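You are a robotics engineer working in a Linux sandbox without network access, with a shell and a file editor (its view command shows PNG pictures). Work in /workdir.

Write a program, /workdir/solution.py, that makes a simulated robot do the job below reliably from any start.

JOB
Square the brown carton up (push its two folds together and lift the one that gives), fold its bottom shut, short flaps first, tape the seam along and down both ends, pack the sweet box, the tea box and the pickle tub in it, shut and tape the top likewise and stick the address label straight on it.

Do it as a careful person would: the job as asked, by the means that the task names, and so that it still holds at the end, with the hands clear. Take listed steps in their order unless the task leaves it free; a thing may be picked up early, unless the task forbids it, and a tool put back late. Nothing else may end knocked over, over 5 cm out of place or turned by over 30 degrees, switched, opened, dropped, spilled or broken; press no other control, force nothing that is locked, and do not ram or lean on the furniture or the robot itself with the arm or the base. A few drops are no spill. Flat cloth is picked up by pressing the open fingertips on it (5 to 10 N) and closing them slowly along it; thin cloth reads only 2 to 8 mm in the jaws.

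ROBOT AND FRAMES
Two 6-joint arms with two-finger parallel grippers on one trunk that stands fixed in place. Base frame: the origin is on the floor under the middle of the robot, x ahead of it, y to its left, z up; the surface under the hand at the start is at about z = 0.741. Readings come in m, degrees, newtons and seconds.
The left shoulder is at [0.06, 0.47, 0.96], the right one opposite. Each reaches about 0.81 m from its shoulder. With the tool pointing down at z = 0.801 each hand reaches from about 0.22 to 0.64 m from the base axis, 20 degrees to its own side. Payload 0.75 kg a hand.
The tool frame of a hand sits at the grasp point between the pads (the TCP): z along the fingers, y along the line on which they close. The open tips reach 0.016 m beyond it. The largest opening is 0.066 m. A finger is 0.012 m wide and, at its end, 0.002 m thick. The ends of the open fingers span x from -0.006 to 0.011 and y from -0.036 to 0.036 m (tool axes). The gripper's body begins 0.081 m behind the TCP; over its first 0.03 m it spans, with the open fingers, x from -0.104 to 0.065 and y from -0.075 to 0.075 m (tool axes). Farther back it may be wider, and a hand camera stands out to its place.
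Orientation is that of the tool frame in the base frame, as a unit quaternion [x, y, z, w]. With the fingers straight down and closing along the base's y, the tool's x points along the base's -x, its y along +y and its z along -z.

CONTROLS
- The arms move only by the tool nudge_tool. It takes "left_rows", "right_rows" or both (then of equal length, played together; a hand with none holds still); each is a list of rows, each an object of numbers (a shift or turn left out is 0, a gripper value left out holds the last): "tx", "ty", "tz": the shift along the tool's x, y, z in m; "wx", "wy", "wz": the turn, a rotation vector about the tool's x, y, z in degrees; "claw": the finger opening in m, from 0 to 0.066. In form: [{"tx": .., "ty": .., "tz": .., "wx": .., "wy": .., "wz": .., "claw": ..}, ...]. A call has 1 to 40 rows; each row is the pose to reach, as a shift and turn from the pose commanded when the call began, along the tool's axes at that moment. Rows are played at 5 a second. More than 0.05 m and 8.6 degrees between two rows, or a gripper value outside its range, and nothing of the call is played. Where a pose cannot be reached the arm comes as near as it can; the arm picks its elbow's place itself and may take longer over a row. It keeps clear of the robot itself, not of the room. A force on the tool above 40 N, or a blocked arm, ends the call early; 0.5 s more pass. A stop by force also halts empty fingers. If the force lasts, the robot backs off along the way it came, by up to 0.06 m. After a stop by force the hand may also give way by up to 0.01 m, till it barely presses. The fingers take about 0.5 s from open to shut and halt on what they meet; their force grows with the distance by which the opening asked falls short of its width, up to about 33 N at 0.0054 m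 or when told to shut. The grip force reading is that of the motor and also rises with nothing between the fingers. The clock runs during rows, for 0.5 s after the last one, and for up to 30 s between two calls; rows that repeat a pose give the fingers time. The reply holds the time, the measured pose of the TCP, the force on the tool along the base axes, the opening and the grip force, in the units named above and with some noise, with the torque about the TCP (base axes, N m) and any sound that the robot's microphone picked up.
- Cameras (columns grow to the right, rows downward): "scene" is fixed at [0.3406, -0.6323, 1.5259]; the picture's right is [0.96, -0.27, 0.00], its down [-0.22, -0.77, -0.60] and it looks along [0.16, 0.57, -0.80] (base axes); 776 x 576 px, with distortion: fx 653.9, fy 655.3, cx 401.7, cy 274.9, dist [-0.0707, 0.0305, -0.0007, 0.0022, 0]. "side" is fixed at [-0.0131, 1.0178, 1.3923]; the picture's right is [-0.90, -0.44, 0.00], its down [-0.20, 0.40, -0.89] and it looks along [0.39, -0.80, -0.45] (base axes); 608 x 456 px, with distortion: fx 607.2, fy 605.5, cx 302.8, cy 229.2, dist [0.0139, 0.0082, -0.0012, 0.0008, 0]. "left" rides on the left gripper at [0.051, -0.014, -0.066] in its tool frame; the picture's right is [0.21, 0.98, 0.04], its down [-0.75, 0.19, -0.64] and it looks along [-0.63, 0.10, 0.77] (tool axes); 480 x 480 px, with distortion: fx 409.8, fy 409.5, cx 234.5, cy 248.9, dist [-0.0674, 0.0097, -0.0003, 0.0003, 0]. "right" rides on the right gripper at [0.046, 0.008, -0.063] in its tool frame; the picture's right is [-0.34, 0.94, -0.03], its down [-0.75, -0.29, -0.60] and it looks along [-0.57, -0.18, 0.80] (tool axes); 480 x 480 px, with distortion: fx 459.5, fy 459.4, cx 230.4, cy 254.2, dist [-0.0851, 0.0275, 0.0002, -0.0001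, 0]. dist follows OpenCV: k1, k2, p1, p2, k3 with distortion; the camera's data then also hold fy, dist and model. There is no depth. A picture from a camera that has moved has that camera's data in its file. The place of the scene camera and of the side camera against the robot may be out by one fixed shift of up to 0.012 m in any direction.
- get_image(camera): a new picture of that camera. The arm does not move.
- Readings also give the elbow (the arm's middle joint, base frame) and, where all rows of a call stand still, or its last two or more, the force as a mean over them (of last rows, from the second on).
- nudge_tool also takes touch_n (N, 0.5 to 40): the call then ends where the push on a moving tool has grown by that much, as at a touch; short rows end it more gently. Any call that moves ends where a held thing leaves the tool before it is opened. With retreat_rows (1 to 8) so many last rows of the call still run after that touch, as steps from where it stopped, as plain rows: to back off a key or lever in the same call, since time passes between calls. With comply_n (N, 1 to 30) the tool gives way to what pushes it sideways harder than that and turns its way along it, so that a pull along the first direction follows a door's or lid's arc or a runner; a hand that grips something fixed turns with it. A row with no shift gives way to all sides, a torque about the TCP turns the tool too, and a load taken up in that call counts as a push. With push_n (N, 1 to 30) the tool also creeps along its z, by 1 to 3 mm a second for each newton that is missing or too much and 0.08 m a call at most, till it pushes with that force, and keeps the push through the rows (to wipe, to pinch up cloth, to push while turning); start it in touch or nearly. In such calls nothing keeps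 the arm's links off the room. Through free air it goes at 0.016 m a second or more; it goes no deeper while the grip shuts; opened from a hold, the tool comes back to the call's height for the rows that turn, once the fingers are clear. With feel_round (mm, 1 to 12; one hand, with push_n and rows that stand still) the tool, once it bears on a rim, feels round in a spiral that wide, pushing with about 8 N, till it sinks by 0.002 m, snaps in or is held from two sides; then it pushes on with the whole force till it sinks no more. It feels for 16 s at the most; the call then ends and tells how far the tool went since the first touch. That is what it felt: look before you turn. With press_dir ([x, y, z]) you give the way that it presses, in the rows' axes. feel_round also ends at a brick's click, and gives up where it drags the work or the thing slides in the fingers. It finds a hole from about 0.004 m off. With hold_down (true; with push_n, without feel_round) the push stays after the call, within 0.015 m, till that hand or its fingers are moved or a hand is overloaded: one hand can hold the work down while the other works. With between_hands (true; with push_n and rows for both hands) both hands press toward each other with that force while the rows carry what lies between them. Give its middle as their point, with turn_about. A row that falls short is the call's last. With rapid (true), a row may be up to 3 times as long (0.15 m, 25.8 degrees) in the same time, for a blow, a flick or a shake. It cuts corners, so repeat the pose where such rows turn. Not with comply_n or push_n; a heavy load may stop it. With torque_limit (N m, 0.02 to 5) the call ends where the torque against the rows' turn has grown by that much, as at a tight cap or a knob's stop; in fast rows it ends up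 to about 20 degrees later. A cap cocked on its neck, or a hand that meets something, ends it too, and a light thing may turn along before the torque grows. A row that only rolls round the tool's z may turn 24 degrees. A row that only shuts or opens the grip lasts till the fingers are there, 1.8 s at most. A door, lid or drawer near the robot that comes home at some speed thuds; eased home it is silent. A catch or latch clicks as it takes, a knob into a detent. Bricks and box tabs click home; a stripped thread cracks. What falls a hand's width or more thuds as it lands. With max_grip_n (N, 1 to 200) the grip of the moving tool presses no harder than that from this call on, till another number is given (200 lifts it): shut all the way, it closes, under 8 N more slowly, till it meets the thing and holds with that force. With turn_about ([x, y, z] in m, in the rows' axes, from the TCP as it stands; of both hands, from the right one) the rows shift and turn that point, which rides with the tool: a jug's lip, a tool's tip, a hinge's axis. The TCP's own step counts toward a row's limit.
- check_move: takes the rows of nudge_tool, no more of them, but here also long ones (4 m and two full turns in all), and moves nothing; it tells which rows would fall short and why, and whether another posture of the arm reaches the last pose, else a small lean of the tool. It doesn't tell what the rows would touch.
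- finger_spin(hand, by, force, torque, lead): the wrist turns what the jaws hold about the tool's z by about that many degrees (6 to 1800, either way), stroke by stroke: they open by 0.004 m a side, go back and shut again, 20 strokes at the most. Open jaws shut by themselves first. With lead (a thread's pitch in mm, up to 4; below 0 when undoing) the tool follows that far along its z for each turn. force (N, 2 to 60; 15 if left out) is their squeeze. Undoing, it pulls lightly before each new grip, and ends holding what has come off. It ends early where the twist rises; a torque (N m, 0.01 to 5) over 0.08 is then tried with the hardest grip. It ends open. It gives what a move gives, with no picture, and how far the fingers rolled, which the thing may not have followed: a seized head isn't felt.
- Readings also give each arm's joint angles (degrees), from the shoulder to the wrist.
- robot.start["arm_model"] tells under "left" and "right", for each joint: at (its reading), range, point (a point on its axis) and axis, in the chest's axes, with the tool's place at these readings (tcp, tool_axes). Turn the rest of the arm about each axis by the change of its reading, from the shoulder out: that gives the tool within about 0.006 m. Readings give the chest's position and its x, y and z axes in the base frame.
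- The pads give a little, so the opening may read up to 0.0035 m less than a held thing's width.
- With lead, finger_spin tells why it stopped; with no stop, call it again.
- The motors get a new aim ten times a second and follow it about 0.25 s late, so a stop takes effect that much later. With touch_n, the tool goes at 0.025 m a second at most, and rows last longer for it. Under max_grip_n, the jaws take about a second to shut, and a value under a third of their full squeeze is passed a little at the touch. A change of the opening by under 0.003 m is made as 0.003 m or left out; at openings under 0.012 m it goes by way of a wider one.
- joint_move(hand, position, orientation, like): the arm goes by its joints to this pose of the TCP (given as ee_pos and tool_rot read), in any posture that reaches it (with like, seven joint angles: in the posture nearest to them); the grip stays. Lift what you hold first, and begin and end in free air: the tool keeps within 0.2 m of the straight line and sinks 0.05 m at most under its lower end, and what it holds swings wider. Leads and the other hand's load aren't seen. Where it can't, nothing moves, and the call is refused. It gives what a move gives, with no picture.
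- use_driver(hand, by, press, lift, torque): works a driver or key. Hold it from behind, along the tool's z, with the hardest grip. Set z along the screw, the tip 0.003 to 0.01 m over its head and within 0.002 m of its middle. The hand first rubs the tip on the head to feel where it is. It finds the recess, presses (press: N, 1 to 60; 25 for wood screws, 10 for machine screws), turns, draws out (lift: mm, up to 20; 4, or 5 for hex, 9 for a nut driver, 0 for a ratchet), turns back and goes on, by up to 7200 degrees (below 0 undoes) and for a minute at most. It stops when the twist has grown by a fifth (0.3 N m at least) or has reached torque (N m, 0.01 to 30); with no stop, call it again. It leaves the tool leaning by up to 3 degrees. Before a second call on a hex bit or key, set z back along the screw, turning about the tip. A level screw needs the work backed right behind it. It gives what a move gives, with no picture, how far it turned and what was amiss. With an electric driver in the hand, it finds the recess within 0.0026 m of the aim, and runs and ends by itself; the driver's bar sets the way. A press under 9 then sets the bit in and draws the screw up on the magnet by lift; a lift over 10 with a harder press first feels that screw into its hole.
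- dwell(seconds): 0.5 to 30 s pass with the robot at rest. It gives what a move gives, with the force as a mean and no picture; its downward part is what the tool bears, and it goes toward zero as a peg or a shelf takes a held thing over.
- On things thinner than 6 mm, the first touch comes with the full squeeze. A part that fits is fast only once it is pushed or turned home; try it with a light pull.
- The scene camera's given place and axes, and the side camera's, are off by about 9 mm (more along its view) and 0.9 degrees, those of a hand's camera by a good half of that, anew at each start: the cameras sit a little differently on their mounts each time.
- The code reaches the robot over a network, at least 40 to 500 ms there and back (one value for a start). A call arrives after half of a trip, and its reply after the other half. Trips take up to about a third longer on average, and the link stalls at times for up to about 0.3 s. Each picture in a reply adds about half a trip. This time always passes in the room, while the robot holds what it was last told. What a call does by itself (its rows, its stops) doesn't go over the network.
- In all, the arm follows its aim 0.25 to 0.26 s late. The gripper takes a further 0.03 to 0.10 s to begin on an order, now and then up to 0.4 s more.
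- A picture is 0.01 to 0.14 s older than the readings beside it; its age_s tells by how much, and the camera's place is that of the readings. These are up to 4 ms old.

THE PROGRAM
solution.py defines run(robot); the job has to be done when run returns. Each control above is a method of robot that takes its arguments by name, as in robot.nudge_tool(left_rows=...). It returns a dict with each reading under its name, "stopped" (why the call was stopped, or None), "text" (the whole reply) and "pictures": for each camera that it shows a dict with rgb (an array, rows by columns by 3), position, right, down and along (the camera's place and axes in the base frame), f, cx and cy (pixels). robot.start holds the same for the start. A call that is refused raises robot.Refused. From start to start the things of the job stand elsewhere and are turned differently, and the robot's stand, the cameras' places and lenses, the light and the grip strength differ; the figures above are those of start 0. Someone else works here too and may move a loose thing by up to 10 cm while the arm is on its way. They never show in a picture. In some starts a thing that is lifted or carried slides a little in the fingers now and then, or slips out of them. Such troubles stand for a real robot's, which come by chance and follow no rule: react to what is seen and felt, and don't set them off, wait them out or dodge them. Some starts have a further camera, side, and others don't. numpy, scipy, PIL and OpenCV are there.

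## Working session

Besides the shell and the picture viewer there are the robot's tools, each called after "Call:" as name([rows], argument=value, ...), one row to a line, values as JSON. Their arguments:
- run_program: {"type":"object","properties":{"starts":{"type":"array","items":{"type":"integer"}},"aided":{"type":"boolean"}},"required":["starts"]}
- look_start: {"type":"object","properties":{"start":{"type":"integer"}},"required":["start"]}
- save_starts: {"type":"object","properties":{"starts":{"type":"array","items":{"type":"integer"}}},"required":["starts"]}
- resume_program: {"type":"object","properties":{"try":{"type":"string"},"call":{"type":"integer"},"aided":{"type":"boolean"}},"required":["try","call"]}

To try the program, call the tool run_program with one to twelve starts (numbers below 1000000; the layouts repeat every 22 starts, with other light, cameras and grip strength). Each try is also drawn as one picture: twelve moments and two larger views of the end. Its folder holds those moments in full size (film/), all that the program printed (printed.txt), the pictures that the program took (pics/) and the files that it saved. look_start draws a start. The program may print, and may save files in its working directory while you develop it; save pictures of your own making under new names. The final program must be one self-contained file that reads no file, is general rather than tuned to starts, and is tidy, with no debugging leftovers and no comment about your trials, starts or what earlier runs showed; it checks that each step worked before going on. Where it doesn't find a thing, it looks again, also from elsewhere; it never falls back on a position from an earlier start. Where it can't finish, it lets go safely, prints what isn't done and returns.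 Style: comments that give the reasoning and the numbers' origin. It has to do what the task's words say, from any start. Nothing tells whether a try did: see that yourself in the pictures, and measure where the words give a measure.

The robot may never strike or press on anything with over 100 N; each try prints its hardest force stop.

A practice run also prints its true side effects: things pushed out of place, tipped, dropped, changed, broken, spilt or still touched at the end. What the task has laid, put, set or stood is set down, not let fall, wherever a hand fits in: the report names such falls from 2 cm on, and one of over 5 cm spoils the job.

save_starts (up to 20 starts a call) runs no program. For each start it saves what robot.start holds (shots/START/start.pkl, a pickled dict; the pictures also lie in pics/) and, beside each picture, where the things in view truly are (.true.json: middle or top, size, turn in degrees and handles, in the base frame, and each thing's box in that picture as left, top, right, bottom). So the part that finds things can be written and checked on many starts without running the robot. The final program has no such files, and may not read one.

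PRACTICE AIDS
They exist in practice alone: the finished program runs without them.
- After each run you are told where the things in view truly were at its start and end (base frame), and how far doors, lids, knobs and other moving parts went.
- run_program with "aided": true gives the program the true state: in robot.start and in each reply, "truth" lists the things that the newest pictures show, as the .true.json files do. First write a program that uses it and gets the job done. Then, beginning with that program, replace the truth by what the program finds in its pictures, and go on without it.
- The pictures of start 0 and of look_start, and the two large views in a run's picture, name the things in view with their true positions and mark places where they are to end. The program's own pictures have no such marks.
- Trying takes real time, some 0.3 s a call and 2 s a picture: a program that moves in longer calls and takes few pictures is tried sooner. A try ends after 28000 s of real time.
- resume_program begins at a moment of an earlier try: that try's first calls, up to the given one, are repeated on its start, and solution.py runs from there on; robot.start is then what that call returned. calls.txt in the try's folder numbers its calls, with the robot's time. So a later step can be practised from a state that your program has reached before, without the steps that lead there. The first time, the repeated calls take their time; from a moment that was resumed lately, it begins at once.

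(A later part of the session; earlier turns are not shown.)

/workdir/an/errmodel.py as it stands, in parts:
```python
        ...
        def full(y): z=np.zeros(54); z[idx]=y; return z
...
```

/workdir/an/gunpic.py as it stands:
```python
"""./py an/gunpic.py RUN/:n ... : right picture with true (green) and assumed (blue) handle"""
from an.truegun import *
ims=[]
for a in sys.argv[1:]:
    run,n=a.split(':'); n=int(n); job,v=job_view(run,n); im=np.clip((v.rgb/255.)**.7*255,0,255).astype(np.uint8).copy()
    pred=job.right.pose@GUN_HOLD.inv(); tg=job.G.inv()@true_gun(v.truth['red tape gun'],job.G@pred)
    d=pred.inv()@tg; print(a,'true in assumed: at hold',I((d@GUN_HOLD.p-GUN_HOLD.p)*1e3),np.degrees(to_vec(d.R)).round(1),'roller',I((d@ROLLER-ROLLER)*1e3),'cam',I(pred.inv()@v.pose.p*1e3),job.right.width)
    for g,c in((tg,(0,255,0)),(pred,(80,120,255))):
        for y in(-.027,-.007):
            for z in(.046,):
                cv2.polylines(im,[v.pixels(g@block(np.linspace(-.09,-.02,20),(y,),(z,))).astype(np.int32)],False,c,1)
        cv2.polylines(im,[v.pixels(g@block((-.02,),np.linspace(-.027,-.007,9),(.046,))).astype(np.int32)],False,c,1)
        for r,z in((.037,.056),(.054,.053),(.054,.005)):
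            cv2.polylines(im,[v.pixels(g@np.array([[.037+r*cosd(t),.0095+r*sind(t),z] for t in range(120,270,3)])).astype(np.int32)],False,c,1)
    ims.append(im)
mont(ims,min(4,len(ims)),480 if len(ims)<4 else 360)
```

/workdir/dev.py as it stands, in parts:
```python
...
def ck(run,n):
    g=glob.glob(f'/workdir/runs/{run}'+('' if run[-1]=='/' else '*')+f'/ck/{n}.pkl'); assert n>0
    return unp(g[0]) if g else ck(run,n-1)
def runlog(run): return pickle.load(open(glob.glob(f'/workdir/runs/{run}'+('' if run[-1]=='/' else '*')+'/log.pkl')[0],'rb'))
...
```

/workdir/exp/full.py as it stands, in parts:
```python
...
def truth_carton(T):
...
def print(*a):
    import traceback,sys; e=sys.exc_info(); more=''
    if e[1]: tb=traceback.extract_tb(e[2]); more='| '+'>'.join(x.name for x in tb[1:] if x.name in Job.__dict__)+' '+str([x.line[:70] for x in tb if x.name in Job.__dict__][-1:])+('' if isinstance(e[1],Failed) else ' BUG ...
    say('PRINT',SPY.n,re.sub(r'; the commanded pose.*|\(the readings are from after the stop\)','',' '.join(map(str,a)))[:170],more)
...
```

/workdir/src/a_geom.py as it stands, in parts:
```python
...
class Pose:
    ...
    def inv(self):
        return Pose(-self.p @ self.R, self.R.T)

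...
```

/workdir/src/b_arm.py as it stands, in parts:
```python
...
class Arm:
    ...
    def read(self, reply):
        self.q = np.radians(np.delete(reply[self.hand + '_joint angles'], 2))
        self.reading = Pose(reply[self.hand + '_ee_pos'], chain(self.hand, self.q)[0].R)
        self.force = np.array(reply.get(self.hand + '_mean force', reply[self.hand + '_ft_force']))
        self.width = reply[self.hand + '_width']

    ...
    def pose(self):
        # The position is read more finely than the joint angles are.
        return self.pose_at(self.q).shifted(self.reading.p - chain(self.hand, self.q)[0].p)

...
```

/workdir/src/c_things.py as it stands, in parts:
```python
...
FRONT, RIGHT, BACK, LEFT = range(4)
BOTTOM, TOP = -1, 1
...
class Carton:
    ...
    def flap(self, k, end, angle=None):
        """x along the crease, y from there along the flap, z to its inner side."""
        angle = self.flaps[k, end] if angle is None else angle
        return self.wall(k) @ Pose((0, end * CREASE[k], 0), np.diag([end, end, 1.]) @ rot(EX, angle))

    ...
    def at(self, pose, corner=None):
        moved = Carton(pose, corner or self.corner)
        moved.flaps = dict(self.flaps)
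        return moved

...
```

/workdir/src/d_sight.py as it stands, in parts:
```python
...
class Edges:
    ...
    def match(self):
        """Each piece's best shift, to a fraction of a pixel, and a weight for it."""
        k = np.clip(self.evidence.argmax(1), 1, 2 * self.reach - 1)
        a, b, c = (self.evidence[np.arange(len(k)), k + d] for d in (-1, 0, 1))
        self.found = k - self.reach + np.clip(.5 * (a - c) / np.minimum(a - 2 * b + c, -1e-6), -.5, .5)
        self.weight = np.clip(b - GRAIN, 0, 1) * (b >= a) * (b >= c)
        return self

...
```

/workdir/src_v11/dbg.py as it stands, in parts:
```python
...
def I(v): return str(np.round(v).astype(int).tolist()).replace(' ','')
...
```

Call:
run_program(starts=[33,27,35,17,6], aided=true)

```text
start 33: the program ran to its end; ended at 257 s after 183 calls; force stops 0; side effects: none; picture: runs/075_start33/film.png
truly, at the start (base frame, m): brown carton middle [0.301, -0.249, 0.745], turned -80.0 degrees; sweet box middle [0.328, 0.031, 0.76], turned -95.0 degrees; brown carton inside top [0.258, -0.256, 0.821], turned -80.0 degrees; tea box middle [0.39, -0.083, 0.762], turned -127.0 degrees; pickle tub middle [0.402, 0.139, 0.764], turned 158.0 degrees; address label middle [0.588, -0.056, 0.818], turned -94.0 degrees; brown carton right top flap middle [0.416, -0.412, 0.747], turned to -0.0 degrees (shut 90.0, open 0.0); brown carton back top flap middle [0.414, -0.381, 0.754], turned to 0.0 degrees (shut 90.0, open 0.0); brown carton back wall middle [0.327, -0.396, 0.754], turned to 178.0 degrees (shut 90.0, open 0.0); red tape gun middle [0.311, -0.605, 0.772], turned -43.0 degrees; brown carton back bottom flap middle [0.239, -0.411, 0.754], turned to 0.0 degrees (shut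 90.0, open 0.0); leaflet middle [0.679, -0.404, 0.876], turned -109.0 degrees; brown carton front top flap middle [0.389, -0.234, 0.745], turned to 0.0 degrees (shut 90.0, open 0.0); brown carton left top flap middle [0.38, -0.205, 0.751], turned to 0.0 degrees (shut 90.0, open 0.0); brown carton left wall middle [0.296, -0.219, 0.751], turned to 2.0 degrees (shut 90.0, open 0.0); brown carton front bottom flap middle [0.214, -0.263, 0.745], turned to 0.0 degrees (shut 90.0, open 0.0)
truly, at the end (base frame, m): brown carton middle [0.301, -0.249, 0.745], turned -80.0 degrees; sweet box middle [0.328, 0.031, 0.76], turned -95.0 degrees; brown carton inside top [0.258, -0.256, 0.821], turned -80.0 degrees; tea box middle [0.39, -0.083, 0.762], turned -127.0 degrees; pickle tub middle [0.402, 0.139, 0.764], turned 158.0 degrees; address label middle [0.588, -0.056, 0.818], turned -94.0 degrees; brown carton back wall middle [0.327, -0.396, 0.754], turned to 178.0 degrees (shut 90.0, open 0.0); brown carton back bottom flap middle [0.239, -0.411, 0.754], turned to 0.0 degrees (shut 90.0, open 0.0); brown carton back top flap middle [0.414, -0.381, 0.754], turned to 0.0 degrees (shut 90.0, open 0.0); red tape gun middle [0.353, -0.627, 0.772], turned 11.0 degrees; brown carton right top flap middle [0.416, -0.412, 0.747], turned to -0.0 degrees (shut 90.0, open 0.0)
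truly, parts that move: brown carton right top flap turns from 90 (shut) to 0 (open) degrees: -0 at the start, -0 to -0 on the way, -0 at the end; brown carton back top flap turns from 90 (shut) to 0 (open) degrees: 0 at the start, 0 to 0 on the way, 0 at the end; brown carton back wall turns from 90 (shut) to 0 (open) degrees: 178 at the start, 178 to 178 on the way, 178 at the end; brown carton back bottom flap turns from 90 (shut) to 0 (open) degrees: 0 at the start, 0 to 0 on the way, 0 at the end; brown carton front top flap turns from 90 (shut) to 0 (open) degrees: 0 at the start, 0 to 0 on the way, 0 at the end; brown carton left top flap turns from 90 (shut) to 0 (open) degrees: 0 at the start, 0 to 0 on the way, 0 at the end; brown carton left wall turns from 90 (shut) to 0 (open) degrees: 2 at the start, 2 to 2 on the way, 2 at the end; brown carton front bottom flap turns from 90 (shut) to 0 (open) degrees: 0 at the start, 0 to 0 on the way, 0 at the end

start 27: the program ran to its end; ended at 238 s after 165 calls; force stops 0; side effects: none; picture: runs/075_start27/film.png
truly, at the start (base frame, m): brown carton middle [0.46, -0.073, 0.741], turned -63.0 degrees; sweet box middle [0.355, 0.15, 0.758], turned 68.0 degrees; brown carton inside top [0.42, -0.093, 0.818], turned -63.0 degrees; tea box middle [0.459, 0.303, 0.76], turned 101.0 degrees; pickle tub middle [0.37, 0.286, 0.76], turned 48.0 degrees; address label middle [0.635, 0.131, 0.815], turned -61.0 degrees; brown carton left bottom flap middle [0.371, -0.085, 0.748], turned to 0.0 degrees (shut 90.0, open 0.0); brown carton front bottom flap middle [0.381, -0.113, 0.741], turned to 0.0 degrees (shut 90.0, open 0.0); brown carton left wall middle [0.446, -0.046, 0.748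], turned to 2.0 degrees (shut 90.0, open 0.0); brown carton back bottom flap middle [0.45, -0.247, 0.75], turned to 0.0 degrees (shut 90.0, open 0.0); brown carton left top flap middle [0.522, -0.007, 0.748], turned to 0.0 degrees (shut 90.0, open 0.0); brown carton back wall middle [0.529, -0.206, 0.75], turned to 178.0 degrees (shut 90.0, open 0.0); brown carton front top flap middle [0.539, -0.032, 0.741], turned to 0.0 degrees (shut 90.0, open 0.0); brown carton right bottom flap middle [0.467, -0.272, 0.744], turned to -0.0 degrees (shut 90.0, open 0.0); brown carton right wall middle [0.542, -0.233, 0.744], turned to 2.0 degrees (shut 90.0, open 0.0); brown carton back top flap middle [0.608, -0.165, 0.75], turned to 0.0 degrees (shut 90.0, open 0.0)
truly, at the end (base frame, m): brown carton middle [0.46, -0.073, 0.741], turned -63.0 degrees; sweet box middle [0.355, 0.15, 0.758], turned 68.0 degrees; brown carton inside top [0.42, -0.093, 0.818], turned -63.0 degrees; tea box middle [0.459, 0.303, 0.76], turned 101.0 degrees; pickle tub middle [0.37, 0.286, 0.76], turned 48.0 degrees; address label middle [0.635, 0.131, 0.815], turned -61.0 degrees
truly, parts that move: brown carton left bottom flap turns from 90 (shut) to 0 (open) degrees: 0 at the start, 0 to 0 on the way, 0 at the end; brown carton front bottom flap turns from 90 (shut) to 0 (open) degrees: 0 at the start, 0 to 0 on the way, 0 at the end; brown carton left wall turns from 90 (shut) to 0 (open) degrees: 2 at the start, 2 to 2 on the way, 2 at the end; brown carton back bottom flap turns from 90 (shut) to 0 (open) degrees: 0 at the start, 0 to 0 on the way, 0 at the end; brown carton left top flap turns from 90 (shut) to 0 (open) degrees: 0 at the start, 0 to 0 on the way, 0 at the end;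 brown carton back wall turns from 90 (shut) to 0 (open) degrees: 178 at the start, 178 to 178 on the way, 178 at the end; brown carton front top flap turns from 90 (shut) to 0 (open) degrees: 0 at the start, 0 to 0 on the way, 0 at the end; brown carton right bottom flap turns from 90 (shut) to 0 (open) degrees: -0 at the start, -0 to -0 on the way, -0 at the end

start 35: the program ran to its end; ended at 238 s after 181 calls; force stops 0; side effects: none; picture: runs/075_start35/film.png
truly, at the start (base frame, m): brown carton middle [0.505, -0.108, 0.742], turned -94.0 degrees; sweet box middle [0.43, 0.238, 0.759], turned 173.0 degrees; brown carton inside top [0.461, -0.105, 0.819], turned -94.0 degrees; tea box middle [0.557, 0.237, 0.761], turned 132.0 degrees; pickle tub middle [0.412, 0.088, 0.762], turned -8.0 degrees; address label middle [0.638, 0.138, 0.816], turned -94.0 degrees; brown carton left bottom flap middle [0.423, -0.072, 0.749], turned to 0.0 degrees (shut 90.0, open 0.0); brown carton front bottom flap middle [0.416, -0.102, 0.742], turned to 0.0 degrees (shut 90.0, open 0.0); brown carton back bottom flap middle [0.406, -0.251, 0.751], turned to 0.0 degrees (shut 90.0, open 0.0); brown carton right bottom flap middle [0.407, -0.282, 0.745], turned to -0.0 degrees (shut 90.0, open 0.0); brown carton left wall middle [0.507, -0.078, 0.749], turned to 2.0 degrees (shut 90.0, open 0.0); brown carton back wall middle [0.494, -0.258, 0.751], turned to 178.0 degrees (shut 90.0, open 0.0); brown carton right wall middle [0.492, -0.288, 0.745], turned to 2.0 degrees (shut 90.0, open 0.0); brown carton left top flap middle [0.592, -0.084, 0.749], turned to 0.0 degrees (shut 90.0, open 0.0)
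truly, at the end (base frame, m): brown carton middle [0.505, -0.108, 0.742], turned -94.0 degrees; sweet box middle [0.43, 0.238, 0.759], turned 173.0 degrees; brown carton inside top [0.461, -0.105, 0.819], turned -94.0 degrees; tea box middle [0.557, 0.237, 0.761], turned 132.0 degrees; pickle tub middle [0.412, 0.088, 0.762], turned -8.0 degrees; address label middle [0.638, 0.138, 0.816], turned -94.0 degrees
truly, parts that move: brown carton left bottom flap turns from 90 (shut) to 0 (open) degrees: 0 at the start, 0 to 0 on the way, 0 at the end; brown carton front bottom flap turns from 90 (shut) to 0 (open) degrees: 0 at the start, 0 to 0 on the way, 0 at the end; brown carton back bottom flap turns from 90 (shut) to 0 (open) degrees: 0 at the start, 0 to 0 on the way, 0 at the end; brown carton right bottom flap turns from 90 (shut) to 0 (open) degrees: -0 at the start, -0 to -0 on the way, -0 at the end; brown carton left wall turns from 90 (shut) to 0 (open) degrees: 2 at the start, 2 to 2 on the way, 2 at the end; brown carton back wall turns from 90 (shut) to 0 (open) degrees: 178 at the start, 178 to 178 on the way, 178 at the end; brown carton right wall turns from 90 (shut) to 0 (open) degrees: 2 at the start, 2 to 2 on the way, 2 at the end; brown carton left top flap turns from 90 (shut) to 0 (open) degrees: 0 at the start, 0 to 0 on the way, 0 at the end

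start 17: the program ran to its end; ended at 227 s after 168 calls; force stops 0; side effects: none; picture: runs/075_start17/film.png
truly, at the start (base frame, m): brown carton middle [0.452, -0.067, 0.74], turned -89.0 degrees; sweet box middle [0.442, 0.296, 0.755], turned -154.0 degrees; brown carton inside top [0.407, -0.068, 0.816], turned -89.0 degrees; tea box middle [0.465, 0.159, 0.757], turned -175.0 degrees; pickle tub middle [0.319, 0.185, 0.761], turned -138.0 degrees; address label middle [0.585, 0.188, 0.813], turned -82.0 degrees; label feeder middle [0.611, 0.192, 0.775], turned -82.0 degrees; brown carton left bottom flap middle [0.367, -0.038, 0.746], turned to 0.0 degrees (shut 90.0, open 0.0); brown carton front bottom flap middle [0.363, -0.069, 0.74], turned to 0.0 degrees (shut 90.0, open 0.0); roti cloth middle [0.448, 0.586, 0.756], its own corners [[0.449, 0.629, 0.738], [0.481, 0.567, 0.738], [0.391, 0.512, 0.74], [0.404, 0.628, 0.769]], 17% lying open; brown carton left wall middle [0.452, -0.037, 0.746], turned to 2.0 degrees (shut 90.0, open 0.0); brown carton back bottom flap middle [0.365, -0.218, 0.749], turned to 0.0 degrees (shut 90.0, open 0.0); brown carton right bottom flap middle [0.369, -0.249, 0.742], turned to -0.0 degrees (shut 90.0, open 0.0); brown carton back wall middle [0.454, -0.217, 0.749], turned to 178.0 degrees (shut 90.0, open 0.0); brown carton left top flap middle [0.537, -0.036, 0.746], turned to 0.0 degrees (shut 90.0, open 0.0); brown carton right wall middle [0.454, -0.248, 0.742], turned to 2.0 degrees (shut 90.0, open 0.0)
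truly, at the end (base frame, m): brown carton middle [0.452, -0.067, 0.74], turned -89.0 degrees; sweet box middle [0.442, 0.296, 0.755], turned -154.0 degrees; brown carton inside top [0.407, -0.068, 0.816], turned -89.0 degrees; tea box middle [0.465, 0.159, 0.757], turned -175.0 degrees; pickle tub middle [0.319, 0.185, 0.761], turned -138.0 degrees; address label middle [0.585, 0.188, 0.813], turned -82.0 degrees
truly, parts that move: brown carton left bottom flap turns from 90 (shut) to 0 (open) degrees: 0 at the start, 0 to 0 on the way, 0 at the end; brown carton front bottom flap turns from 90 (shut) to 0 (open) degrees: 0 at the start, 0 to 0 on the way, 0 at the end; brown carton left wall turns from 90 (shut) to 0 (open) degrees: 2 at the start, 2 to 2 on the way, 2 at the end; brown carton back bottom flap turns from 90 (shut) to 0 (open) degrees: 0 at the start, 0 to 0 on the way, 0 at the end; brown carton right bottom flap turns from 90 (shut) to 0 (open) degrees: -0 at the start, -0 to -0 on the way, -0 at the end; brown carton back wall turns from 90 (shut) to 0 (open) degrees: 178 at the start, 178 to 178 on the way, 178 at the end; brown carton left top flap turns from 90 (shut) to 0 (open) degrees: 0 at the start, 0 to 0 on the way, 0 at the end; brown carton right wall turns from 90 (shut) to 0 (open) degrees: 2 at the start, 2 to 2 on the way, 2 at the end

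start 6: the program ran to its end; ended at 243 s after 181 calls; force stops 0; side effects: none; picture: runs/075_start6/film.png
truly, at the start (base frame, m): brown carton middle [0.528, -0.147, 0.746], turned -73.0 degrees; sweet box middle [0.396, 0.002, 0.763], turned 3.0 degrees; brown carton inside top [0.485, -0.16, 0.823], turned -73.0 degrees; tea box middle [0.412, 0.262, 0.765], turned -173.0 degrees; pickle tub middle [0.303, 0.136, 0.767], turned -161.0 degrees; address label middle [0.582, 0.144, 0.82], turned -110.0 degrees; brown carton left bottom flap middle [0.438, -0.143, 0.753], turned to 0.0 degrees (shut 90.0, open 0.0); brown carton front bottom flap middle [0.443, -0.173, 0.746], turned to 0.0 degrees (shut 90.0, open 0.0); brown carton left wall middle [0.519, -0.118, 0.753], turned to 2.0 degrees (shut 90.0, open 0.0); brown carton back bottom flap middle [0.487, -0.316, 0.755], turned to 0.0 degrees (shut 90.0, open 0.0); label feeder middle [0.606, 0.135, 0.782], turned -110.0 degrees; brown carton right bottom flap middle [0.499, -0.344, 0.749], turned to -0.0 degrees (shut 90.0, open 0.0); brown carton back wall middle [0.571, -0.29, 0.755], turned to 178.0 degrees (shut 90.0, open 0.0); brown carton left top flap middle [0.6, -0.093, 0.753], turned to 0.0 degrees (shut 90.0, open 0.0); brown carton front top flap middle [0.613, -0.121, 0.746], turned to 0.0 degrees (shut 90.0, open 0.0); brown carton right wall middle [0.58, -0.319, 0.749], turned to 2.0 degrees (shut 90.0, open 0.0)
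truly, at the end (base frame, m): sweet box middle [0.396, 0.002, 0.763], turned 3.0 degrees; brown carton inside top [0.485, -0.16, 0.823], turned -73.0 degrees; tea box middle [0.412, 0.262, 0.765], turned -173.0 degrees; pickle tub middle [0.303, 0.136, 0.767], turned -161.0 degrees; address label middle [0.582, 0.144, 0.82], turned -110.0 degrees; roti cloth middle [0.409, 0.44, 0.763], its own corners [[0.406, 0.484, 0.745], [0.443, 0.425, 0.745], [0.359, 0.362, 0.747], [0.361, 0.479, 0.775]], 17% lying open
truly, parts that move: brown carton left bottom flap turns from 90 (shut) to 0 (open) degrees: 0 at the start, 0 to 0 on the way, 0 at the end; brown carton front bottom flap turns from 90 (shut) to 0 (open) degrees: 0 at the start, 0 to 0 on the way, 0 at the end; brown carton left wall turns from 90 (shut) to 0 (open) degrees: 2 at the start, 2 to 2 on the way, 2 at the end; brown carton back bottom flap turns from 90 (shut) to 0 (open) degrees: 0 at the start, 0 to 0 on the way, 0 at the end; brown carton right bottom flap turns from 90 (shut) to 0 (open) degrees: -0 at the start, -0 to -0 on the way, -0 at the end; brown carton back wall turns from 90 (shut) to 0 (open) degrees: 178 at the start, 178 to 178 on the way, 178 at the end; brown carton left top flap turns from 90 (shut) to 0 (open) degrees: 0 at the start, 0 to 0 on the way, 0 at the end; brown carton front top flap turns from 90 (shut) to 0 (open) degrees: 0 at the start, 0 to 0 on the way, 0 at the end
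```

```bash
cd /workdir && grep -h "PRINT\|EXC\|stopped" runs/075_*/log.txt | cut -c1-160; A=$(for d in runs/075_*; do grep "^pic" $d/log.txt | sed "s|pic |${d#runs/}/:|"; done); echo $A > /tmp/pics.txt; ./py an/gunpic.py $A
```

```text
PRINT the right arm finds no room for its move
PRINT the right arm finds no room for its move
PRINT the right arm finds no room for its move
PRINT the right arm finds no room for its move
PRINT the right arm finds no room for its move
075_start17/:84 true in assumed: at hold [-2,-1,-3] [ 1.4  2.7 -2.5] roller [-3,-9,-12] cam [-53,-24,94] 0.0222
075_start17/:111 true in assumed: at hold [-2,-2,-8] [-2.3  4.8  0.7] roller [-1,0,-22] cam [-53,-24,93] 0.0218
075_start17/:138 true in assumed: at hold [2,-2,-3] [-1.3  2.9  1. ] roller [3,1,-12] cam [-52,-24,93] 0.0218
075_start27/:85 true in assumed: at hold [-1,0,2] [1.5 0.2 0.2] roller [-1,1,1] cam [-47,-31,103] 0.0218
075_start27/:111 true in assumed: at hold [-2,0,-6] [ 0.2 -0.   0.6] roller [-1,1,-6] cam [-47,-31,103] 0.0217
075_start27/:137 true in assumed: at hold [3,0,0] [ 0.8 -4.7 -0.2] roller [1,-1,14] cam [-47,-31,103] 0.0218
075_start33/:104 true in assumed: at hold [0,-3,-1] [-2.3  2.3  0.9] roller [0,0,-7] cam [-47,-35,94] 0.0218
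075_start33/:131 true in assumed: at hold [1,-3,-8] [2.8 4.2 0.8] roller [2,0,-23] cam [-47,-35,94] 0.0218
075_start33/:158 true in assumed: at hold [5,-2,-5] [4.7 5.9 0.9] roller [6,1,-26] cam [-47,-35,94] 0.0218
075_start35/:83 true in assumed: at hold [1,-2,1] [-1.4  1.   0.7] roller [2,1,-2] cam [-53,-35,95] 0.0218
075_start35/:113 true in assumed: at hold [2,-1,-7] [1.9 2.1 1.2] roller [3,2,-15] cam [-53,-35,95] 0.0216
075_start35/:144 true in assumed: at hold [1,-2,0] [-2.7  2.3  0.8] roller [2,1,-6] cam [-53,-35,94] 0.0218
075_start6/:79 true in assumed: at hold [-2,0,4] [1.2 1.2 0.1] roller [-2,0,0] cam [-57,-27,109] 0.0218
075_start6/:110 true in assumed: at hold [-1,-1,-3] [-0.2  4.1  0.9] roller [-1,2,-16] cam [-58,-28,108] 0.0218
075_start6/:144 true in assumed: at hold [0,0,1] [ 3.3 -3.2  0.2] roller [-1,0,9] cam [-57,-27,108] 0.0218
```

View /workdir/v/a.png

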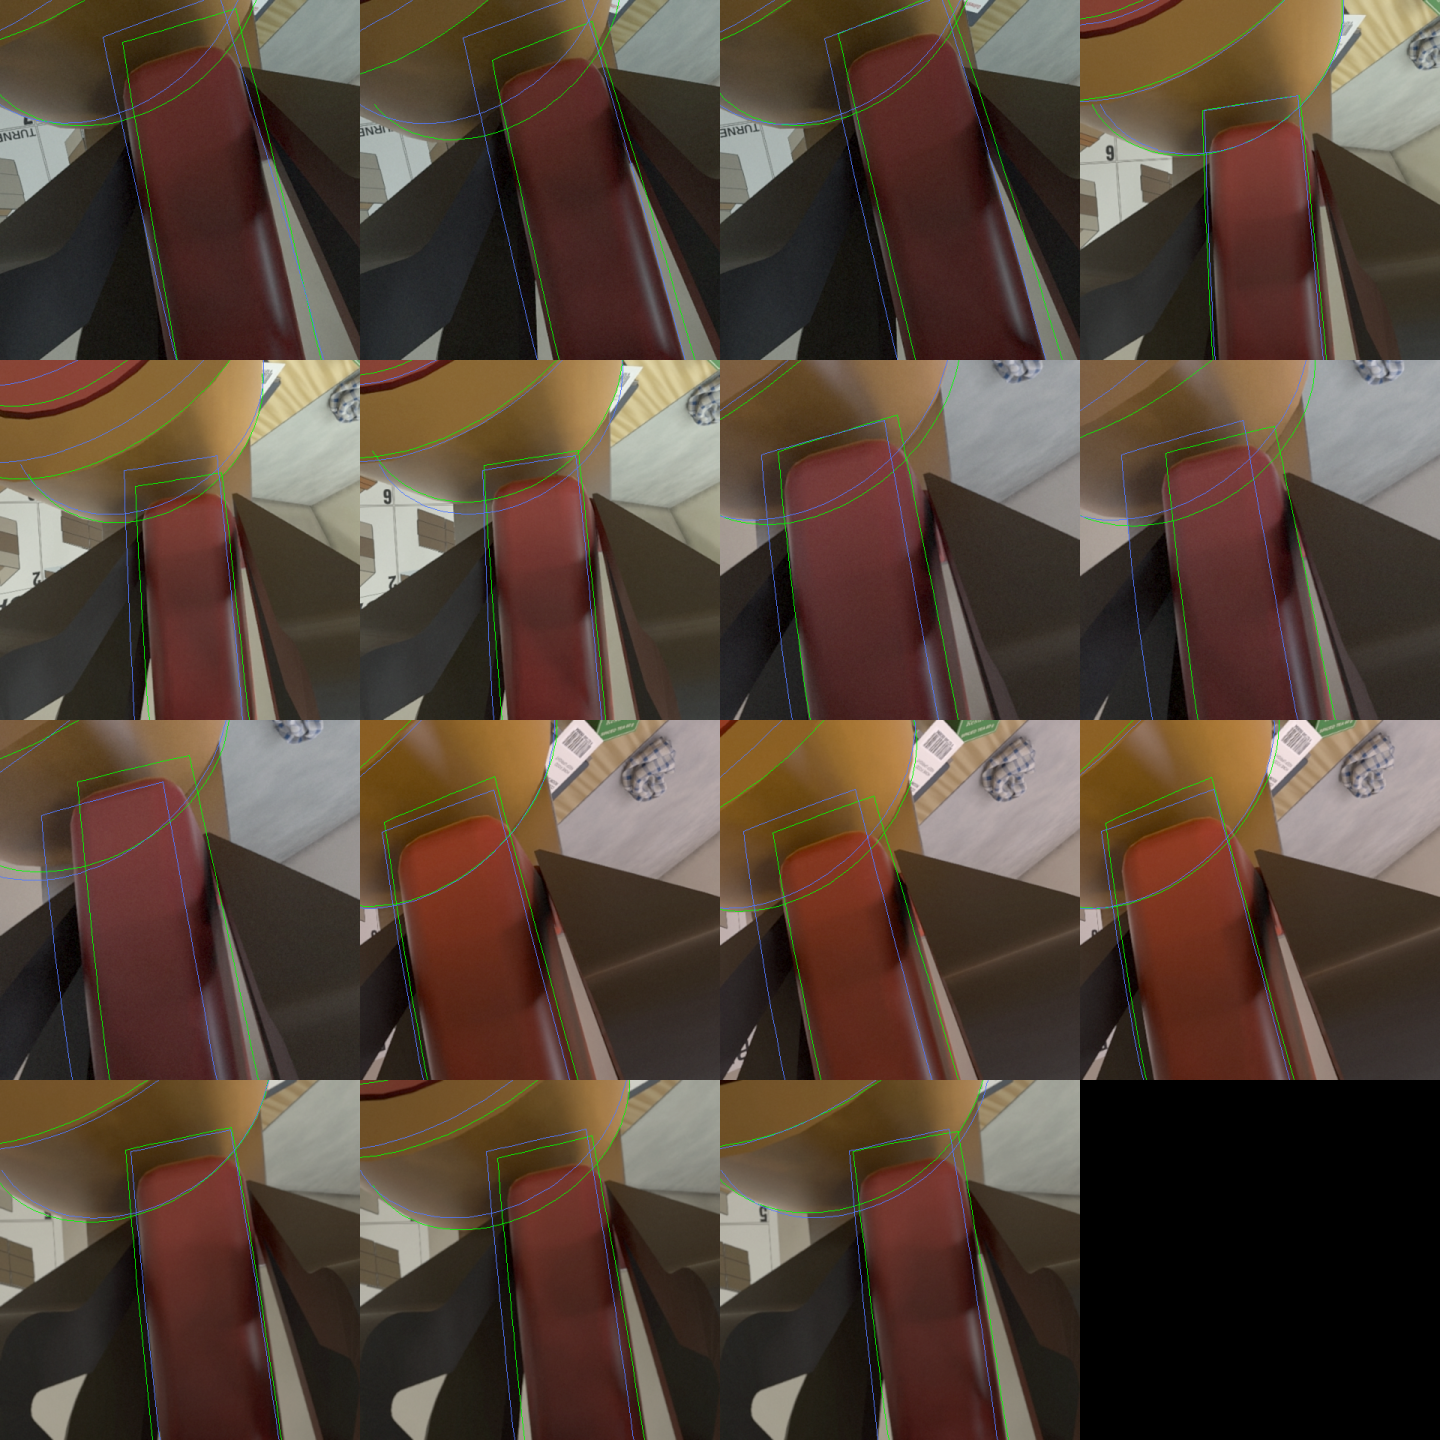

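```bash
cd /workdir && sed -n '/^def raising/,/^def pushing_wall/p' src/f_moves.py; sed -n '/^def flap_hold/,/^def /p' src/f_moves.py | head -20; ./py an/calls.py 073_start46/ 163 171 | cut -c1-260; grep -n "TRUNK =" -A4 src/b_arm.py
```

```text
def raising(tube, spot, first=OPENED):
    """The right hand takes the tube by its back bottom flap, stands it on the spot and follows its bending from the corner `first` on."""
    options = []
    for roll, slant, dip in itertools.product((90, -90), (35, 50, 20, 0, 62), (35, 45, 55, 65)):
        hold = holding_tube(spot, roll, slant)
        ends = [bent(spot, corner).flap(BACK, BOTTOM) @ hold for corner in np.linspace(first, OVERBENT, 6)]
        way = []
        if tube:
            flap = tube.flap(BACK, BOTTOM)
            # The gripper is too wide to come level to a flap so near the table as that of the lying tube.
            take = flap @ hold if tube.stands else Pose(flap @ [0, .063, -.003], pointing(tube.pose.R[:, 1], dip, roll) @ rot(EY, -slant * np.sign(roll)))
            shift = ends[0].p + .014 * UP - take.p
            way = [take.shifted(height * UP - .035 * tube.pose.R[:, 1]) for height in (.06, 0)] + [
                Pose(take.p + shift * [t, t, sind(90 * t)], take.toward(ends[0], t).R) for t in np.linspace(0, 1, 6)]
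        options.append((abs(slant - 35) * 3e-4 + (dip - 35) * 8e-4, way + ends, hold))
    return Move('right', .04, options, CARD)


def pushing_wall(tube, dip, roll, gap=0.):
163 j l0 [312,440,1149] F[2,-1,3] w66 C[408,-196,748] y-78 t0 w18 [0,0,0,0]  
164 n r4 [286,-352,985] F[2,1,2] w40 C[408,-196,748] y-78 t0 w18 [0,0,0,0]  
165 j r0 [292,-356,854] F[-2,2,2] w40 C[408,-196,748] y-78 t0 w18 [0,0,0,0]  
166 n r6 [327,-350,794] F[-3,0,2] w40 C[408,-196,748] y-78 t0 w18 [0,0,0,0]  
167 n r4 [328,-350,795] F[-3,0,1] w9 C[408,-190,762] y-79 t6 w2 [0,0,0,-16]  
168 n r18 [463,-237,1005] F[3,-3,5] w3 C[463,-120,870] y-77 t58 w3 [0,0,0,-25]  stopped in row 16 (right hand): the arm was blocked; the commanded pos
169 n r2 [461,-238,1004] F[6,-3,5] w2 C[462,-120,869] y-77 t57 w3 [0,0,0,-25]  
170 n r4 [457,-233,1000] F[5,0,2] w28 C[401,-182,748] y-72 t0 w8 [0,1,?,-16] thud 
171 n r4 [457,-253,1017] F[0,0,-3] w28 C[401,-182,748] y-72 t0 w8 [0,1,?,-16]  
```

```bash
cd /workdir && cat src/g_plan.py; cat an/near.py | cut -c1-220
```

```text
# ======================================================================== where to work

class Plan:
    """The spots on the table at which the stages of the job are within reach and have room.

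    The goods do not count as obstacles: those that are in the way are put aside.
    """

    def __init__(self, bench):
        self.bench, self.body = bench, bench.body
        self.loose = [*CARD, *(good.name for good in bench.goods)]
        self.swept = []             # boxes that the hands and the carton will pass through

    def spots(self, x, y, yaw, spans=(.12, .2, 30)):
        """Spots round the given one, the nearest first; a turn of 7.5 degrees counts as 2 cm."""
        steps = np.array([.02, .02, 7.5])
        grid = itertools.product(*(range(-n, n + 1) for n in np.round(spans / steps).astype(int)))
        return [placed((x + dx, y + dy, self.bench.height), yaw + turn) for dx, dy, turn in sorted(grid, key=norm) * steps]

    def stands_free(self, boxes, overhang, gap):
        points = np.concatenate([box.skin(.04) for box in boxes])
        return ((self.bench.table.inv() @ points)[:, 0].min() > -overhang
                and self.body.solids(without=['table', *self.loose]).distance(points).min() > gap)

    def trial(self, cartons, moves, overhang, gap):
        """What is swept if the carton takes these shapes and the hands make these moves; None where they cannot."""
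        swept = [box for carton in cartons for box in carton.boxes()]
        if not self.stands_free(swept, overhang, gap):
            return None
        self.body.things['carton'] = swept
        try:
            paths = [(move, self.body.choose(move, self.loose[1:], alone=True, enough=.006)[0]) for move in moves]
        except Failed:
            return None
        return lambda: swept + [box for move, path in paths for q in path for box in
                                arm_boxes(move.hand, q, move.opening) + [b.moved(chain(move.hand, q)[0]) for b in move.load]]

    def find(self, what, spots, cartons, moves, overhang, gap=.012):
        """Among the first spots that will do, the one from which the carton may stray farthest."""
        def forgives(spot, play):
            slips = [placed((x * play, y * play, 0), 0) @ spot @ placed((0, 0, 0), 300 * x * y * play) for x in (1, -1) for y in (1, -1)]
            return not play or all(self.trial(cartons(spot), moves(slip), overhang, gap + play) for slip in slips)

        best, plays = None, [0, .005, .01, .014]
        for spot in itertools.islice(filter(lambda spot: self.trial(cartons(spot), moves(spot), overhang, gap), spots), 30):
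            while plays and forgives(spot, plays[0]):
                best, plays = spot, plays[1:]
            if not plays:
                break
        if best is None:
            raise Failed(f'there is no room on the table to {what}')
        self.count = 4 - len(plays)
        self.swept += self.trial(cartons(best), moves(best), overhang, gap)()
        return best

    def shutting(self, lid, rest):
        yield far_short(lid)
        yield steadying(lid)
        yield taping(lid, self.bench.gun)
        yield from (near_short(lid), wringing(lid, rest), far_long(lid, wrung(rest)), near_long(lid, rest))

    def squaring(self, spot):
        yield creasing(bent(spot, 90).lid)
        yield from (raising(None, spot), bending(spot), carrying(bent(spot, 90), standing(self.bottom), 'right', (FRONT, BACK), .014))

    def opening(self, spot):
        flat = self.bench.carton
        lying = flat.at(spot @ FLAT_MIDDLE.inv())
        yield from (popping(lying), stopping(lying), raising(flat.at(lying.pose, 20), self.bend))
        yield from (dragging(flat, spot, hand) for hand in SIDE if not lies_at(flat, spot))

    def finishing(self, spot):
        carton = standing(spot, upper=TOP)
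        yield carrying(carton, carton, 'left', (LEFT,), 0)
        yield from self.shutting(carton.lid, -45)
        carton.flaps = dict.fromkeys(carton.flaps, 90.)
        self.body.things['carton'] = carton.boxes()
        yield taking_label(self.bench.label, carton.lid, lambda move: self.body.can(move, self.loose[1:]))

    def filling(self, spot):
        carton = standing(spot, upper=TOP)
        if not all(self.stands_free(shape.boxes(), np.inf, .008) for shape in tumbling(standing(self.bottom), carton)[::-1]):
            raise NoRoom('the carton cannot be turned over')
        yield from (packing(carton.lid, good, place) for good, place in zip(self.bench.goods, (1, -1, 0)))
        yield from (splaying(carton.lid, hand) for hand in SIDE)
        yield from (turning(standing(self.bottom), carton, hand) for hand in SIDE)
        yield carrying(carton, standing(self.top, upper=TOP), 'left', (LEFT,), 0)

    def make(self):
        """The searches start where both arms reach best, with the seam pointing at the left shoulder."""
        bench, flat = self.bench, self.bench.carton
        x = max(.4, (bench.table @ [0, -bench.table.p[1], 0])[0] + .14)
        self.bottom = self.find('shut the bottom', self.spots(x, -.06, -25), lambda s: [standing(s)], lambda s: self.shutting(standing(s).lid, 0), .02)
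        for near in (0, .08):
            # Nearer to the right shoulder the hand can hold the tube more steeply, which helps where the trunk is in its way.
            self.bend = self.find('square the carton', self.spots(x - near, -.06 - near, -65),
                                  lambda s: [bent(s, c) for c in (33, 90, 135)], self.squaring, .02)
            with suppress(() if near else Failed):
                self.flat = self.find('open the carton', [flat.pose @ FLAT_MIDDLE] + self.spots(x + .04, -.16, -72),
                                      lambda s: [flat.at(pose) for pose in sliding(flat, s)[2:]], self.opening, .07, .002)
                break
        self.top = self.find('shut the top', self.spots(x, -.04, -25), lambda s: [standing(s, upper=TOP)], self.finishing, .02)
        self.fill = self.find('fill the carton', self.spots(*self.top.p[:2], azimuth(self.top.R[:, 0])), lambda s: [splayed(s)], self.filling, .035, .008)
        bench.enter_carton(flat)
        self.keep_out = Solids([b for b in self.swept if b.pose.p[2] - np.abs(b.pose.R[2]) @ b.half < bench.height + .07])
"""./py an/near.py RUN/ n hand : parts of the hand near parts of the true carton"""
from dev import *
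exec(open('/workdir/exp/full.py').read().split('def merged')[0])
run=sys.argv[1]; L={e['n']:e for e in runlog(run)}
for n in map(int,sys.argv[2].split(',')):
  job=ck(run,n)[2]; t=truth_carton({t['name']:t for t in L[n]['reply']['truth']}); t.flaps={k:np.nan_to_num(v) for k,v in t.flaps.items()}; c=t.at(job.G.inv()@t.pose)
  for hand in sys.argv[3:]:
    a=getattr(job.body,hand); P=a.pose; N='FRBL'
    parts={f'flap{N[k]}':c.flap_box(k,e) for k,e in c.flaps if e==c.upper}; parts.update({f'wall{N[k]}':c.wall_box(k) for k in range(4)}); out=[]
    F=finger_points(round(a.width,3)).reshape(9,-1,3); F=np.concatenate([F[:-1]+(F[1:]-F[:-1])*s for s in(0,.25,.5,.75)]).reshape(-1,3)
    for name,bx in parts.items():
        for j,pts in enumerate([x.skin(.004) for x in BODY]+[F[F[:,1]>0],F[F[:,1]<0]]):
            d=Solids([bx]).distance(P@pts); out.append((d.min(),name,j,I(pts[d.argmin()]*1e3),I(c.lid.inv()@(P@pts[d.argmin()])*1e3)))
    print(n,hand,'corner',round(c.corner),'tip',I(c.lid.inv()@(P@TIP)*1e3),'aim',I(c.lid.inv()@(a.aim@TIP)*1e3),'z',I(P.R[:,2]@c.lid.R*100),'F',I(a.force@c.lid.R),'|',' ; '.join(f'{o[0]*1e3:.0f} '+' '.join(map(str,o[1:])
```

```bash
cd /workdir && cat > an/raise.py <<'EOF'
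"""raising in all runs"""
from dev import *
exec(open('/workdir/exp/full.py').read().split('def merged')[0])
for d in sorted(glob.glob('/workdir/runs/'+sys.argv[1])):
    run=d.split('/')[-1]+'/'; L={e['n']:e for e in runlog(run)}
    m=[int(l.split('#')[1].split()[0]) for l in open(d+'/log.txt') if re.match(r'== CK s4 ',l)]
    if not m: continue
    n=next((n for n in range(m[0]+1,max(L)) if L[n]['kw'].get('right_rows') and L[n]['kw']['right_rows'][-1].get('claw')==0),None)
    if not n: continue
    out=[]
    for k in(n-1,n,n+1,n+2):
        job=ck(run,k)[2]; t=truth_carton({t['name']:t for t in L[k]['reply']['truth']})
        if not t: out.append('?'); continue
        c=t.at(job.G.inv()@t.pose); c.flaps={k:np.nan_to_num(v) for k,v in c.flaps.items()}; h=c.flap(BACK,BOTTOM).inv()@job.right.pose
        if k==n-1: out.append(f'z{I(h.R[:,2]*100)} y{I(h.R[:,1]*100)}')
        out.append(f'tcp{I(h.p*1e3)} c{c.corner:.0f} f{c.flaps[BACK,BOTTOM]:.0f} t{np.degrees(np.arccos(abs(c.pose.R[2,2]))):.0f} w{job.right.width*1e3:.0f}')
    print(run[1:3],run[9:-1],n,' | '.join(out))
EOF
./py an/raise.py '07[0-3]_*'; sed -n '/^def holding_tube/,/^def raising/p' src/f_moves.py
```

```text
70 11 234 z[-75,-54,38] y[0,58,82] | tcp[-1,67,-3] c18 f0 t0 w40 | tcp[-2,71,-2] c2 f-21 t6 w4 | tcp[0,71,-2] c18 f-8 t81 w2 | tcp[1,71,-1] c15 f-5 t84 w2
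70 29 195 z[-58,-67,47] y[0,-57,-82] | tcp[1,62,-4] c18 f0 t0 w40 | tcp[1,67,-1] c2 f-20 t6 w4 | tcp[3,66,-2] c18 f-8 t82 w2 | tcp[3,66,-2] c18 f-6 t82 w2
70 31 201 z[-57,-67,47] y[0,-58,-82] | tcp[1,64,-3] c17 f0 t0 w40 | tcp[1,68,-2] c2 f-23 t5 w4 | tcp[4,68,0] c18 f-9 t81 w2 | tcp[4,68,0] c15 f-6 t84 w2
70 34 130 z[-58,-67,47] y[0,-57,-82] | tcp[0,62,-4] c18 f0 t0 w40 | tcp[-1,66,-1] c2 f-17 t7 w5 | tcp[1,67,0] c18 f-6 t83 w2 | tcp[1,67,0] c16 f-4 t86 w2
70 35 149 z[-57,-67,47] y[0,-58,-82] | tcp[1,62,-3] c17 f0 t0 w40 | tcp[0,66,-1] c2 f-20 t6 w4 | tcp[1,65,-1] c18 f-7 t82 w2 | tcp[1,65,-1] c17 f-5 t84 w2
70 5 118 z[-57,-67,47] y[0,-58,-82] | tcp[0,63,-2] c18 f0 t0 w40 | tcp[0,67,-2] c2 f-22 t5 w4 | tcp[2,67,-1] c18 f-9 t80 w2 | tcp[2,66,-1] c17 f-7 t82 w2
72 14 192 z[-57,-67,47] y[0,58,82] | tcp[0,63,-4] c17 f0 t0 w40 | tcp[1,67,-2] c2 f-24 t5 w3 | tcp[2,67,-1] c18 f-10 t80 w2 | tcp[1,67,-2] c16 f-7 t82 w2
72 15 169 z[-57,-68,47] y[0,57,82] | tcp[2,65,-4] c18 f0 t0 w40 | tcp[1,68,-1] c2 f-19 t6 w5 | tcp[4,68,-2] c18 f-7 t83 w2 | tcp[4,68,-2] c18 f-5 t84 w2
72 17 149 z[-57,-67,47] y[0,57,82] | tcp[-1,63,-3] c17 f0 t0 w40 | tcp[0,67,-2] c2 f-24 t4 w4 | tcp[2,68,-1] c18 f-10 t80 w2 | tcp[3,68,0] c16 f-7 t83 w2
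72 18 179 z[-57,-67,48] y[0,58,82] | tcp[0,64,-2] c18 f0 t0 w40 | tcp[0,68,-2] c2 f-22 t5 w4 | tcp[4,68,-2] c18 f-8 t81 w2 | tcp[4,69,-1] c16 f-5 t84 w2
72 19 191 z[-58,-66,47] y[1,58,82] | tcp[0,64,-2] c17 f0 t0 w40 | tcp[0,67,-2] c2 f-24 t4 w4 | tcp[2,67,-2] c18 f-10 t80 w2 | tcp[2,66,-2] c17 f-8 t81 w2
72 20 200 z[-76,-46,46] y[0,-71,-71] | tcp[1,63,-3] c18 f0 t0 w40 | tcp[1,69,-1] c2 f-30 t4 w5 | tcp[3,70,0] c19 f-15 t75 w2 | tcp[4,70,0] c15 f-11 t79 w2
72 21 159 z[-57,-67,47] y[1,57,82] | tcp[-3,64,-4] c18 f0 t0 w40 | tcp[-2,68,-2] c2 f-23 t5 w3 | tcp[0,69,-1] c18 f-10 t80 w2 | tcp[0,69,-1] c16 f-7 t82 w2
72 24 127 z[-76,-53,37] y[0,-57,-82] | tcp[1,63,-4] c19 f0 t0 w40 | tcp[2,67,-1] c2 f-20 t7 w4 | tcp[3,66,-1] c8 f-10 t79 w2 | tcp[2,67,-1] c9 f-10 t79 w2
73 25 158 z[-57,-67,47] y[0,57,82] | tcp[1,64,-3] c17 f0 t0 w40 | tcp[1,68,-2] c2 f-22 t5 w4 | tcp[4,68,0] c18 f-9 t81 w2 | tcp[3,68,0] c16 f-5 t84 w2
73 26 163 z[-57,-67,47] y[0,57,82] | tcp[1,63,-3] c17 f0 t0 w40 | tcp[1,67,-1] c2 f-25 t4 w3 | tcp[4,68,1] c18 f-10 t80 w2 | tcp[4,68,1] c16 f-8 t82 w2
73 27 121 z[-58,-67,47] y[0,57,82] | tcp[0,64,-3] c17 f0 t0 w40 | tcp[1,68,-2] c2 f-24 t5 w4 | tcp[2,68,-1] c18 f-10 t80 w2 | tcp[2,68,-1] c16 f-7 t83 w2
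73 33 165 z[-58,-67,47] y[0,-57,-82] | tcp[2,62,-2] c18 f0 t0 w40 | tcp[2,66,0] c2 f-13 t7 w6 | tcp[3,66,-2] c18 f-2 t87 w3 | tcp[3,66,-2] c18 f-1 t88 w3
73 35 141 z[-57,-67,47] y[0,-58,-82] | tcp[0,63,-3] c18 f0 t0 w40 | tcp[1,67,-2] c2 f-19 t6 w4 | tcp[2,66,-1] c18 f-7 t82 w2 | tcp[2,66,-1] c18 f-6 t83 w2
73 37 167 z[-57,-67,47] y[0,57,82] | tcp[0,64,-2] c18 f0 t0 w40 | tcp[0,67,-1] c2 f-24 t5 w4 | tcp[2,66,-1] c19 f-10 t80 w2 | tcp[2,66,-1] c18 f-8 t81 w2
73 42 143 z[-76,-46,46] y[0,-71,-71] | tcp[1,63,-4] c18 f0 t0 w40 | tcp[1,70,-2] c2 f-31 t3 w5 | tcp[2,71,0] c18 f-15 t75 w2 | tcp[2,70,-1] c15 f-10 t79 w2
73 46 167 z[-76,-46,46] y[0,-71,-71] | tcp[1,63,-3] c18 f0 t0 w40 | tcp[1,68,-3] c2 f-16 t6 w9 | tcp[1,66,-2] c3 f-25 t57 w3 | tcp[1,66,-1] c3 f-25 t57 w2
def holding_tube(spot, roll, slant):
    """The right hand's hold on the back bottom flap, in that flap's axes. It slants so as to reach farther."""
    flap = bent(spot, OPENED).flap(BACK, BOTTOM)
    return flap.inv() @ Pose(flap @ [0, .063, 0], pointing(-flap.R[:, 2], 90, roll) @ rot(EY, -slant * np.sign(roll)))


def raising(tube, spot, first=OPENED):
```

```bash
cd /workdir && cat an/top2.py | cut -c1-200; ./py an/top2.py 8 2 2>&1 | tail -5; sed -n '1,/^def holding_tube/p' src/f_moves.py
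```

```text
from dev import *
from an.bench import bench
ims=[]
for k in map(int,sys.argv[1:]):
    b,B=bench(k); Z=B.height
    Y,X=np.meshgrid(np.arange(.55,-.75,-.004),np.arange(.85,.13,-.004)); P=np.stack([X,Y,X*0+Z+.03],-1).reshape(-1,3)
    im=np.full((len(P),3),255,np.uint8); t=B.table.inv()@P; im[(t[:,0]>0)&(t[:,1]<0)]=(235,220,190)
    try:
        pl=unp(f'/tmp/plan{k}.pkl'); im[np.concatenate([pl['keep_out'].distance(p) for p in np.array_split(P,40)])<.012]=(200,200,255)
        c=splayed(pl['fill']); im[Solids(c.boxes()).distance(P)<.003]=(0,0,255)
        c=standing(pl['bottom']); im[Solids(c.boxes()).distance(P)<.002]=(0,150,255)
    except FileNotFoundError: pass
    for n,col in(('counter',(180,180,180)),('leaflet',(90,90,90)),('tape gun',(255,0,0)),('address label',(0,0,0)),('sweet box',(255,100,180)),('tea box',(0,170,0)),('pickle tub',(220,200,0))):
        im[Solids(b.things[n]).distance(P)<0]=col
    d=Solids(b.things['carton']).distance(P-[0,0,.026]); im[(d>.003)&(d<.008)]=(140,80,0)
    im=im.reshape(*X.shape,3).copy()
    for r in(.3,.58): cv2.circle(im,(int((.55-.47)/.004),int((.85-.06)/.004)),int(r/.004),(0,160,160),1)
    cv2.putText(im,str(k),(5,20),0,.7,(255,0,0),2); im[-1]=0; im[:,-1]=0; ims.append(im)
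mont(ims,3,480)


# ======================================================================== the moves

CARD = ('carton',)
FRONT_TIP, REAR_TIP = np.array([.010, 0, .0155]), np.array([-.001, 0, .0155])     # corners of the fingers' ends


def lifted(pose, height):
    return pose.shifted(UP * height)


def outer_tip(R, outward):
    """The end of that open finger which lies toward `outward`."""
    return TIP + EY * OPEN / 2 * np.sign(R[:, 1] @ outward)


# ------------------------------------------------------------------------ squaring up

FLAT_MIDDLE = Pose((WIDTH / 2, 0, -BOARD))


def sliding(flat, spot):
    """The flat carton's poses on its way to lie with its middle on the spot."""
    return [(flat.pose @ FLAT_MIDDLE).toward(spot, t) @ FLAT_MIDDLE.inv() for t in np.linspace(0, 1, 5)]


def lies_at(flat, spot):
    here = flat.pose @ FLAT_MIDDLE
    return norm(spot.p - here.p) < .015 and spot.angle_to(here) < 5


def dragging(flat, spot, hand):
    """Fingertips, pressed on both ends of the flat carton, take it along."""
    options, over = [], .03 + WIDTH * sind(flat.corner)
    for across, dip, roll in itertools.product((0, -.1, .1), (80, 70, 62, 55), (180, 90, -90)):
        points = [pose @ [WIDTH / 2 - SIDE[hand] * .155, across, .005] for pose in sliding(flat, spot)]
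        way = [with_tip(point, pointing(point - shoulder(hand), dip, roll)) for point in points]
        options.append((abs(across) * .05 - dip * 4e-4, [lifted(way[0], over), *way, lifted(way[-1], over)]))
    return Move(hand, 0., options, CARD, ['table'])


def stopping(flat):
    """The left fingertips stand on the table before the left fold; if the hand has to swerve, only one of them meets it."""
    along, options = unit(level(flat.pose.R[:, 0])), []
    for dip, swerve, (roll, tip) in itertools.product((68, 60, 54), (0, 25, -25), ((0, FRONT_TIP), (180, REAR_TIP))):
        R = pointing(rot(UP, swerve) @ along, dip, roll)
        stop = with_tip(flat.edge(0) - BOARD * along + .001 * UP, R, tip + (outer_tip(R, along) - TIP) * bool(swerve))
        options.append(((68 - dip) * 5e-4 + abs(swerve) * 4e-4, [lifted(stop, .04), stop]))
    return Move('left', OPEN, options, CARD, ['table'])


GIVING = ((2, 16), (8, 16), (16, 15), (26, 10), (38, 6), (50, 4), (60, 4))       # the corner, and the push on the fold there


def popping(flat):
    """The right fingertips push the right fold toward the left one and take it up in its arc."""
    along = unit(level(flat.pose.R[:, 0]))
    folds = [flat.at(flat.pose, corner).edge(2) - BOARD * along for corner, _ in GIVING]
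    options = []
    for dip, roll, tip in ((76, 0, FRONT_TIP), (68, 0, FRONT_TIP), (82, 0, FRONT_TIP), (73, 180, REAR_TIP), (62, 180, REAR_TIP)):
        way = [with_tip(fold, pointing(-along, dip, roll), tip) for fold in [folds[0] + .022 * along, *folds]]
        options.append((abs(dip - 76) * 4e-4 + roll * 2e-5, [lifted(way[0], .03), *way], tip))
    return Move('right', OPEN, options, CARD, ['table'])


GIVEN = 9.              # from this corner on, the carton has given
OPENED = 18.            # the corner to which it then springs back as a rule
SQUARISH = 58.          # from this corner on, a short flap goes in between the long ones
CREASED = 14.           # and leaning in by so much, it keeps the tube square
OVERBENT = 168.         # aimed at this corner, the soft arms bend the tube to about 135 degrees; it springs back to 75


def bent(spot, corner):
    """The standing tube with that corner, its diagonal from fold to fold kept along the spot's x."""
    skew = azimuth([LENGTH + WIDTH * cosd(corner), WIDTH * sind(corner)])
    return standing(spot @ placed((np.interp(corner, [OPENED, 93], [.05, 0]), 0, .006), -skew), corner)


def holding_tube(spot, roll, slant):
```

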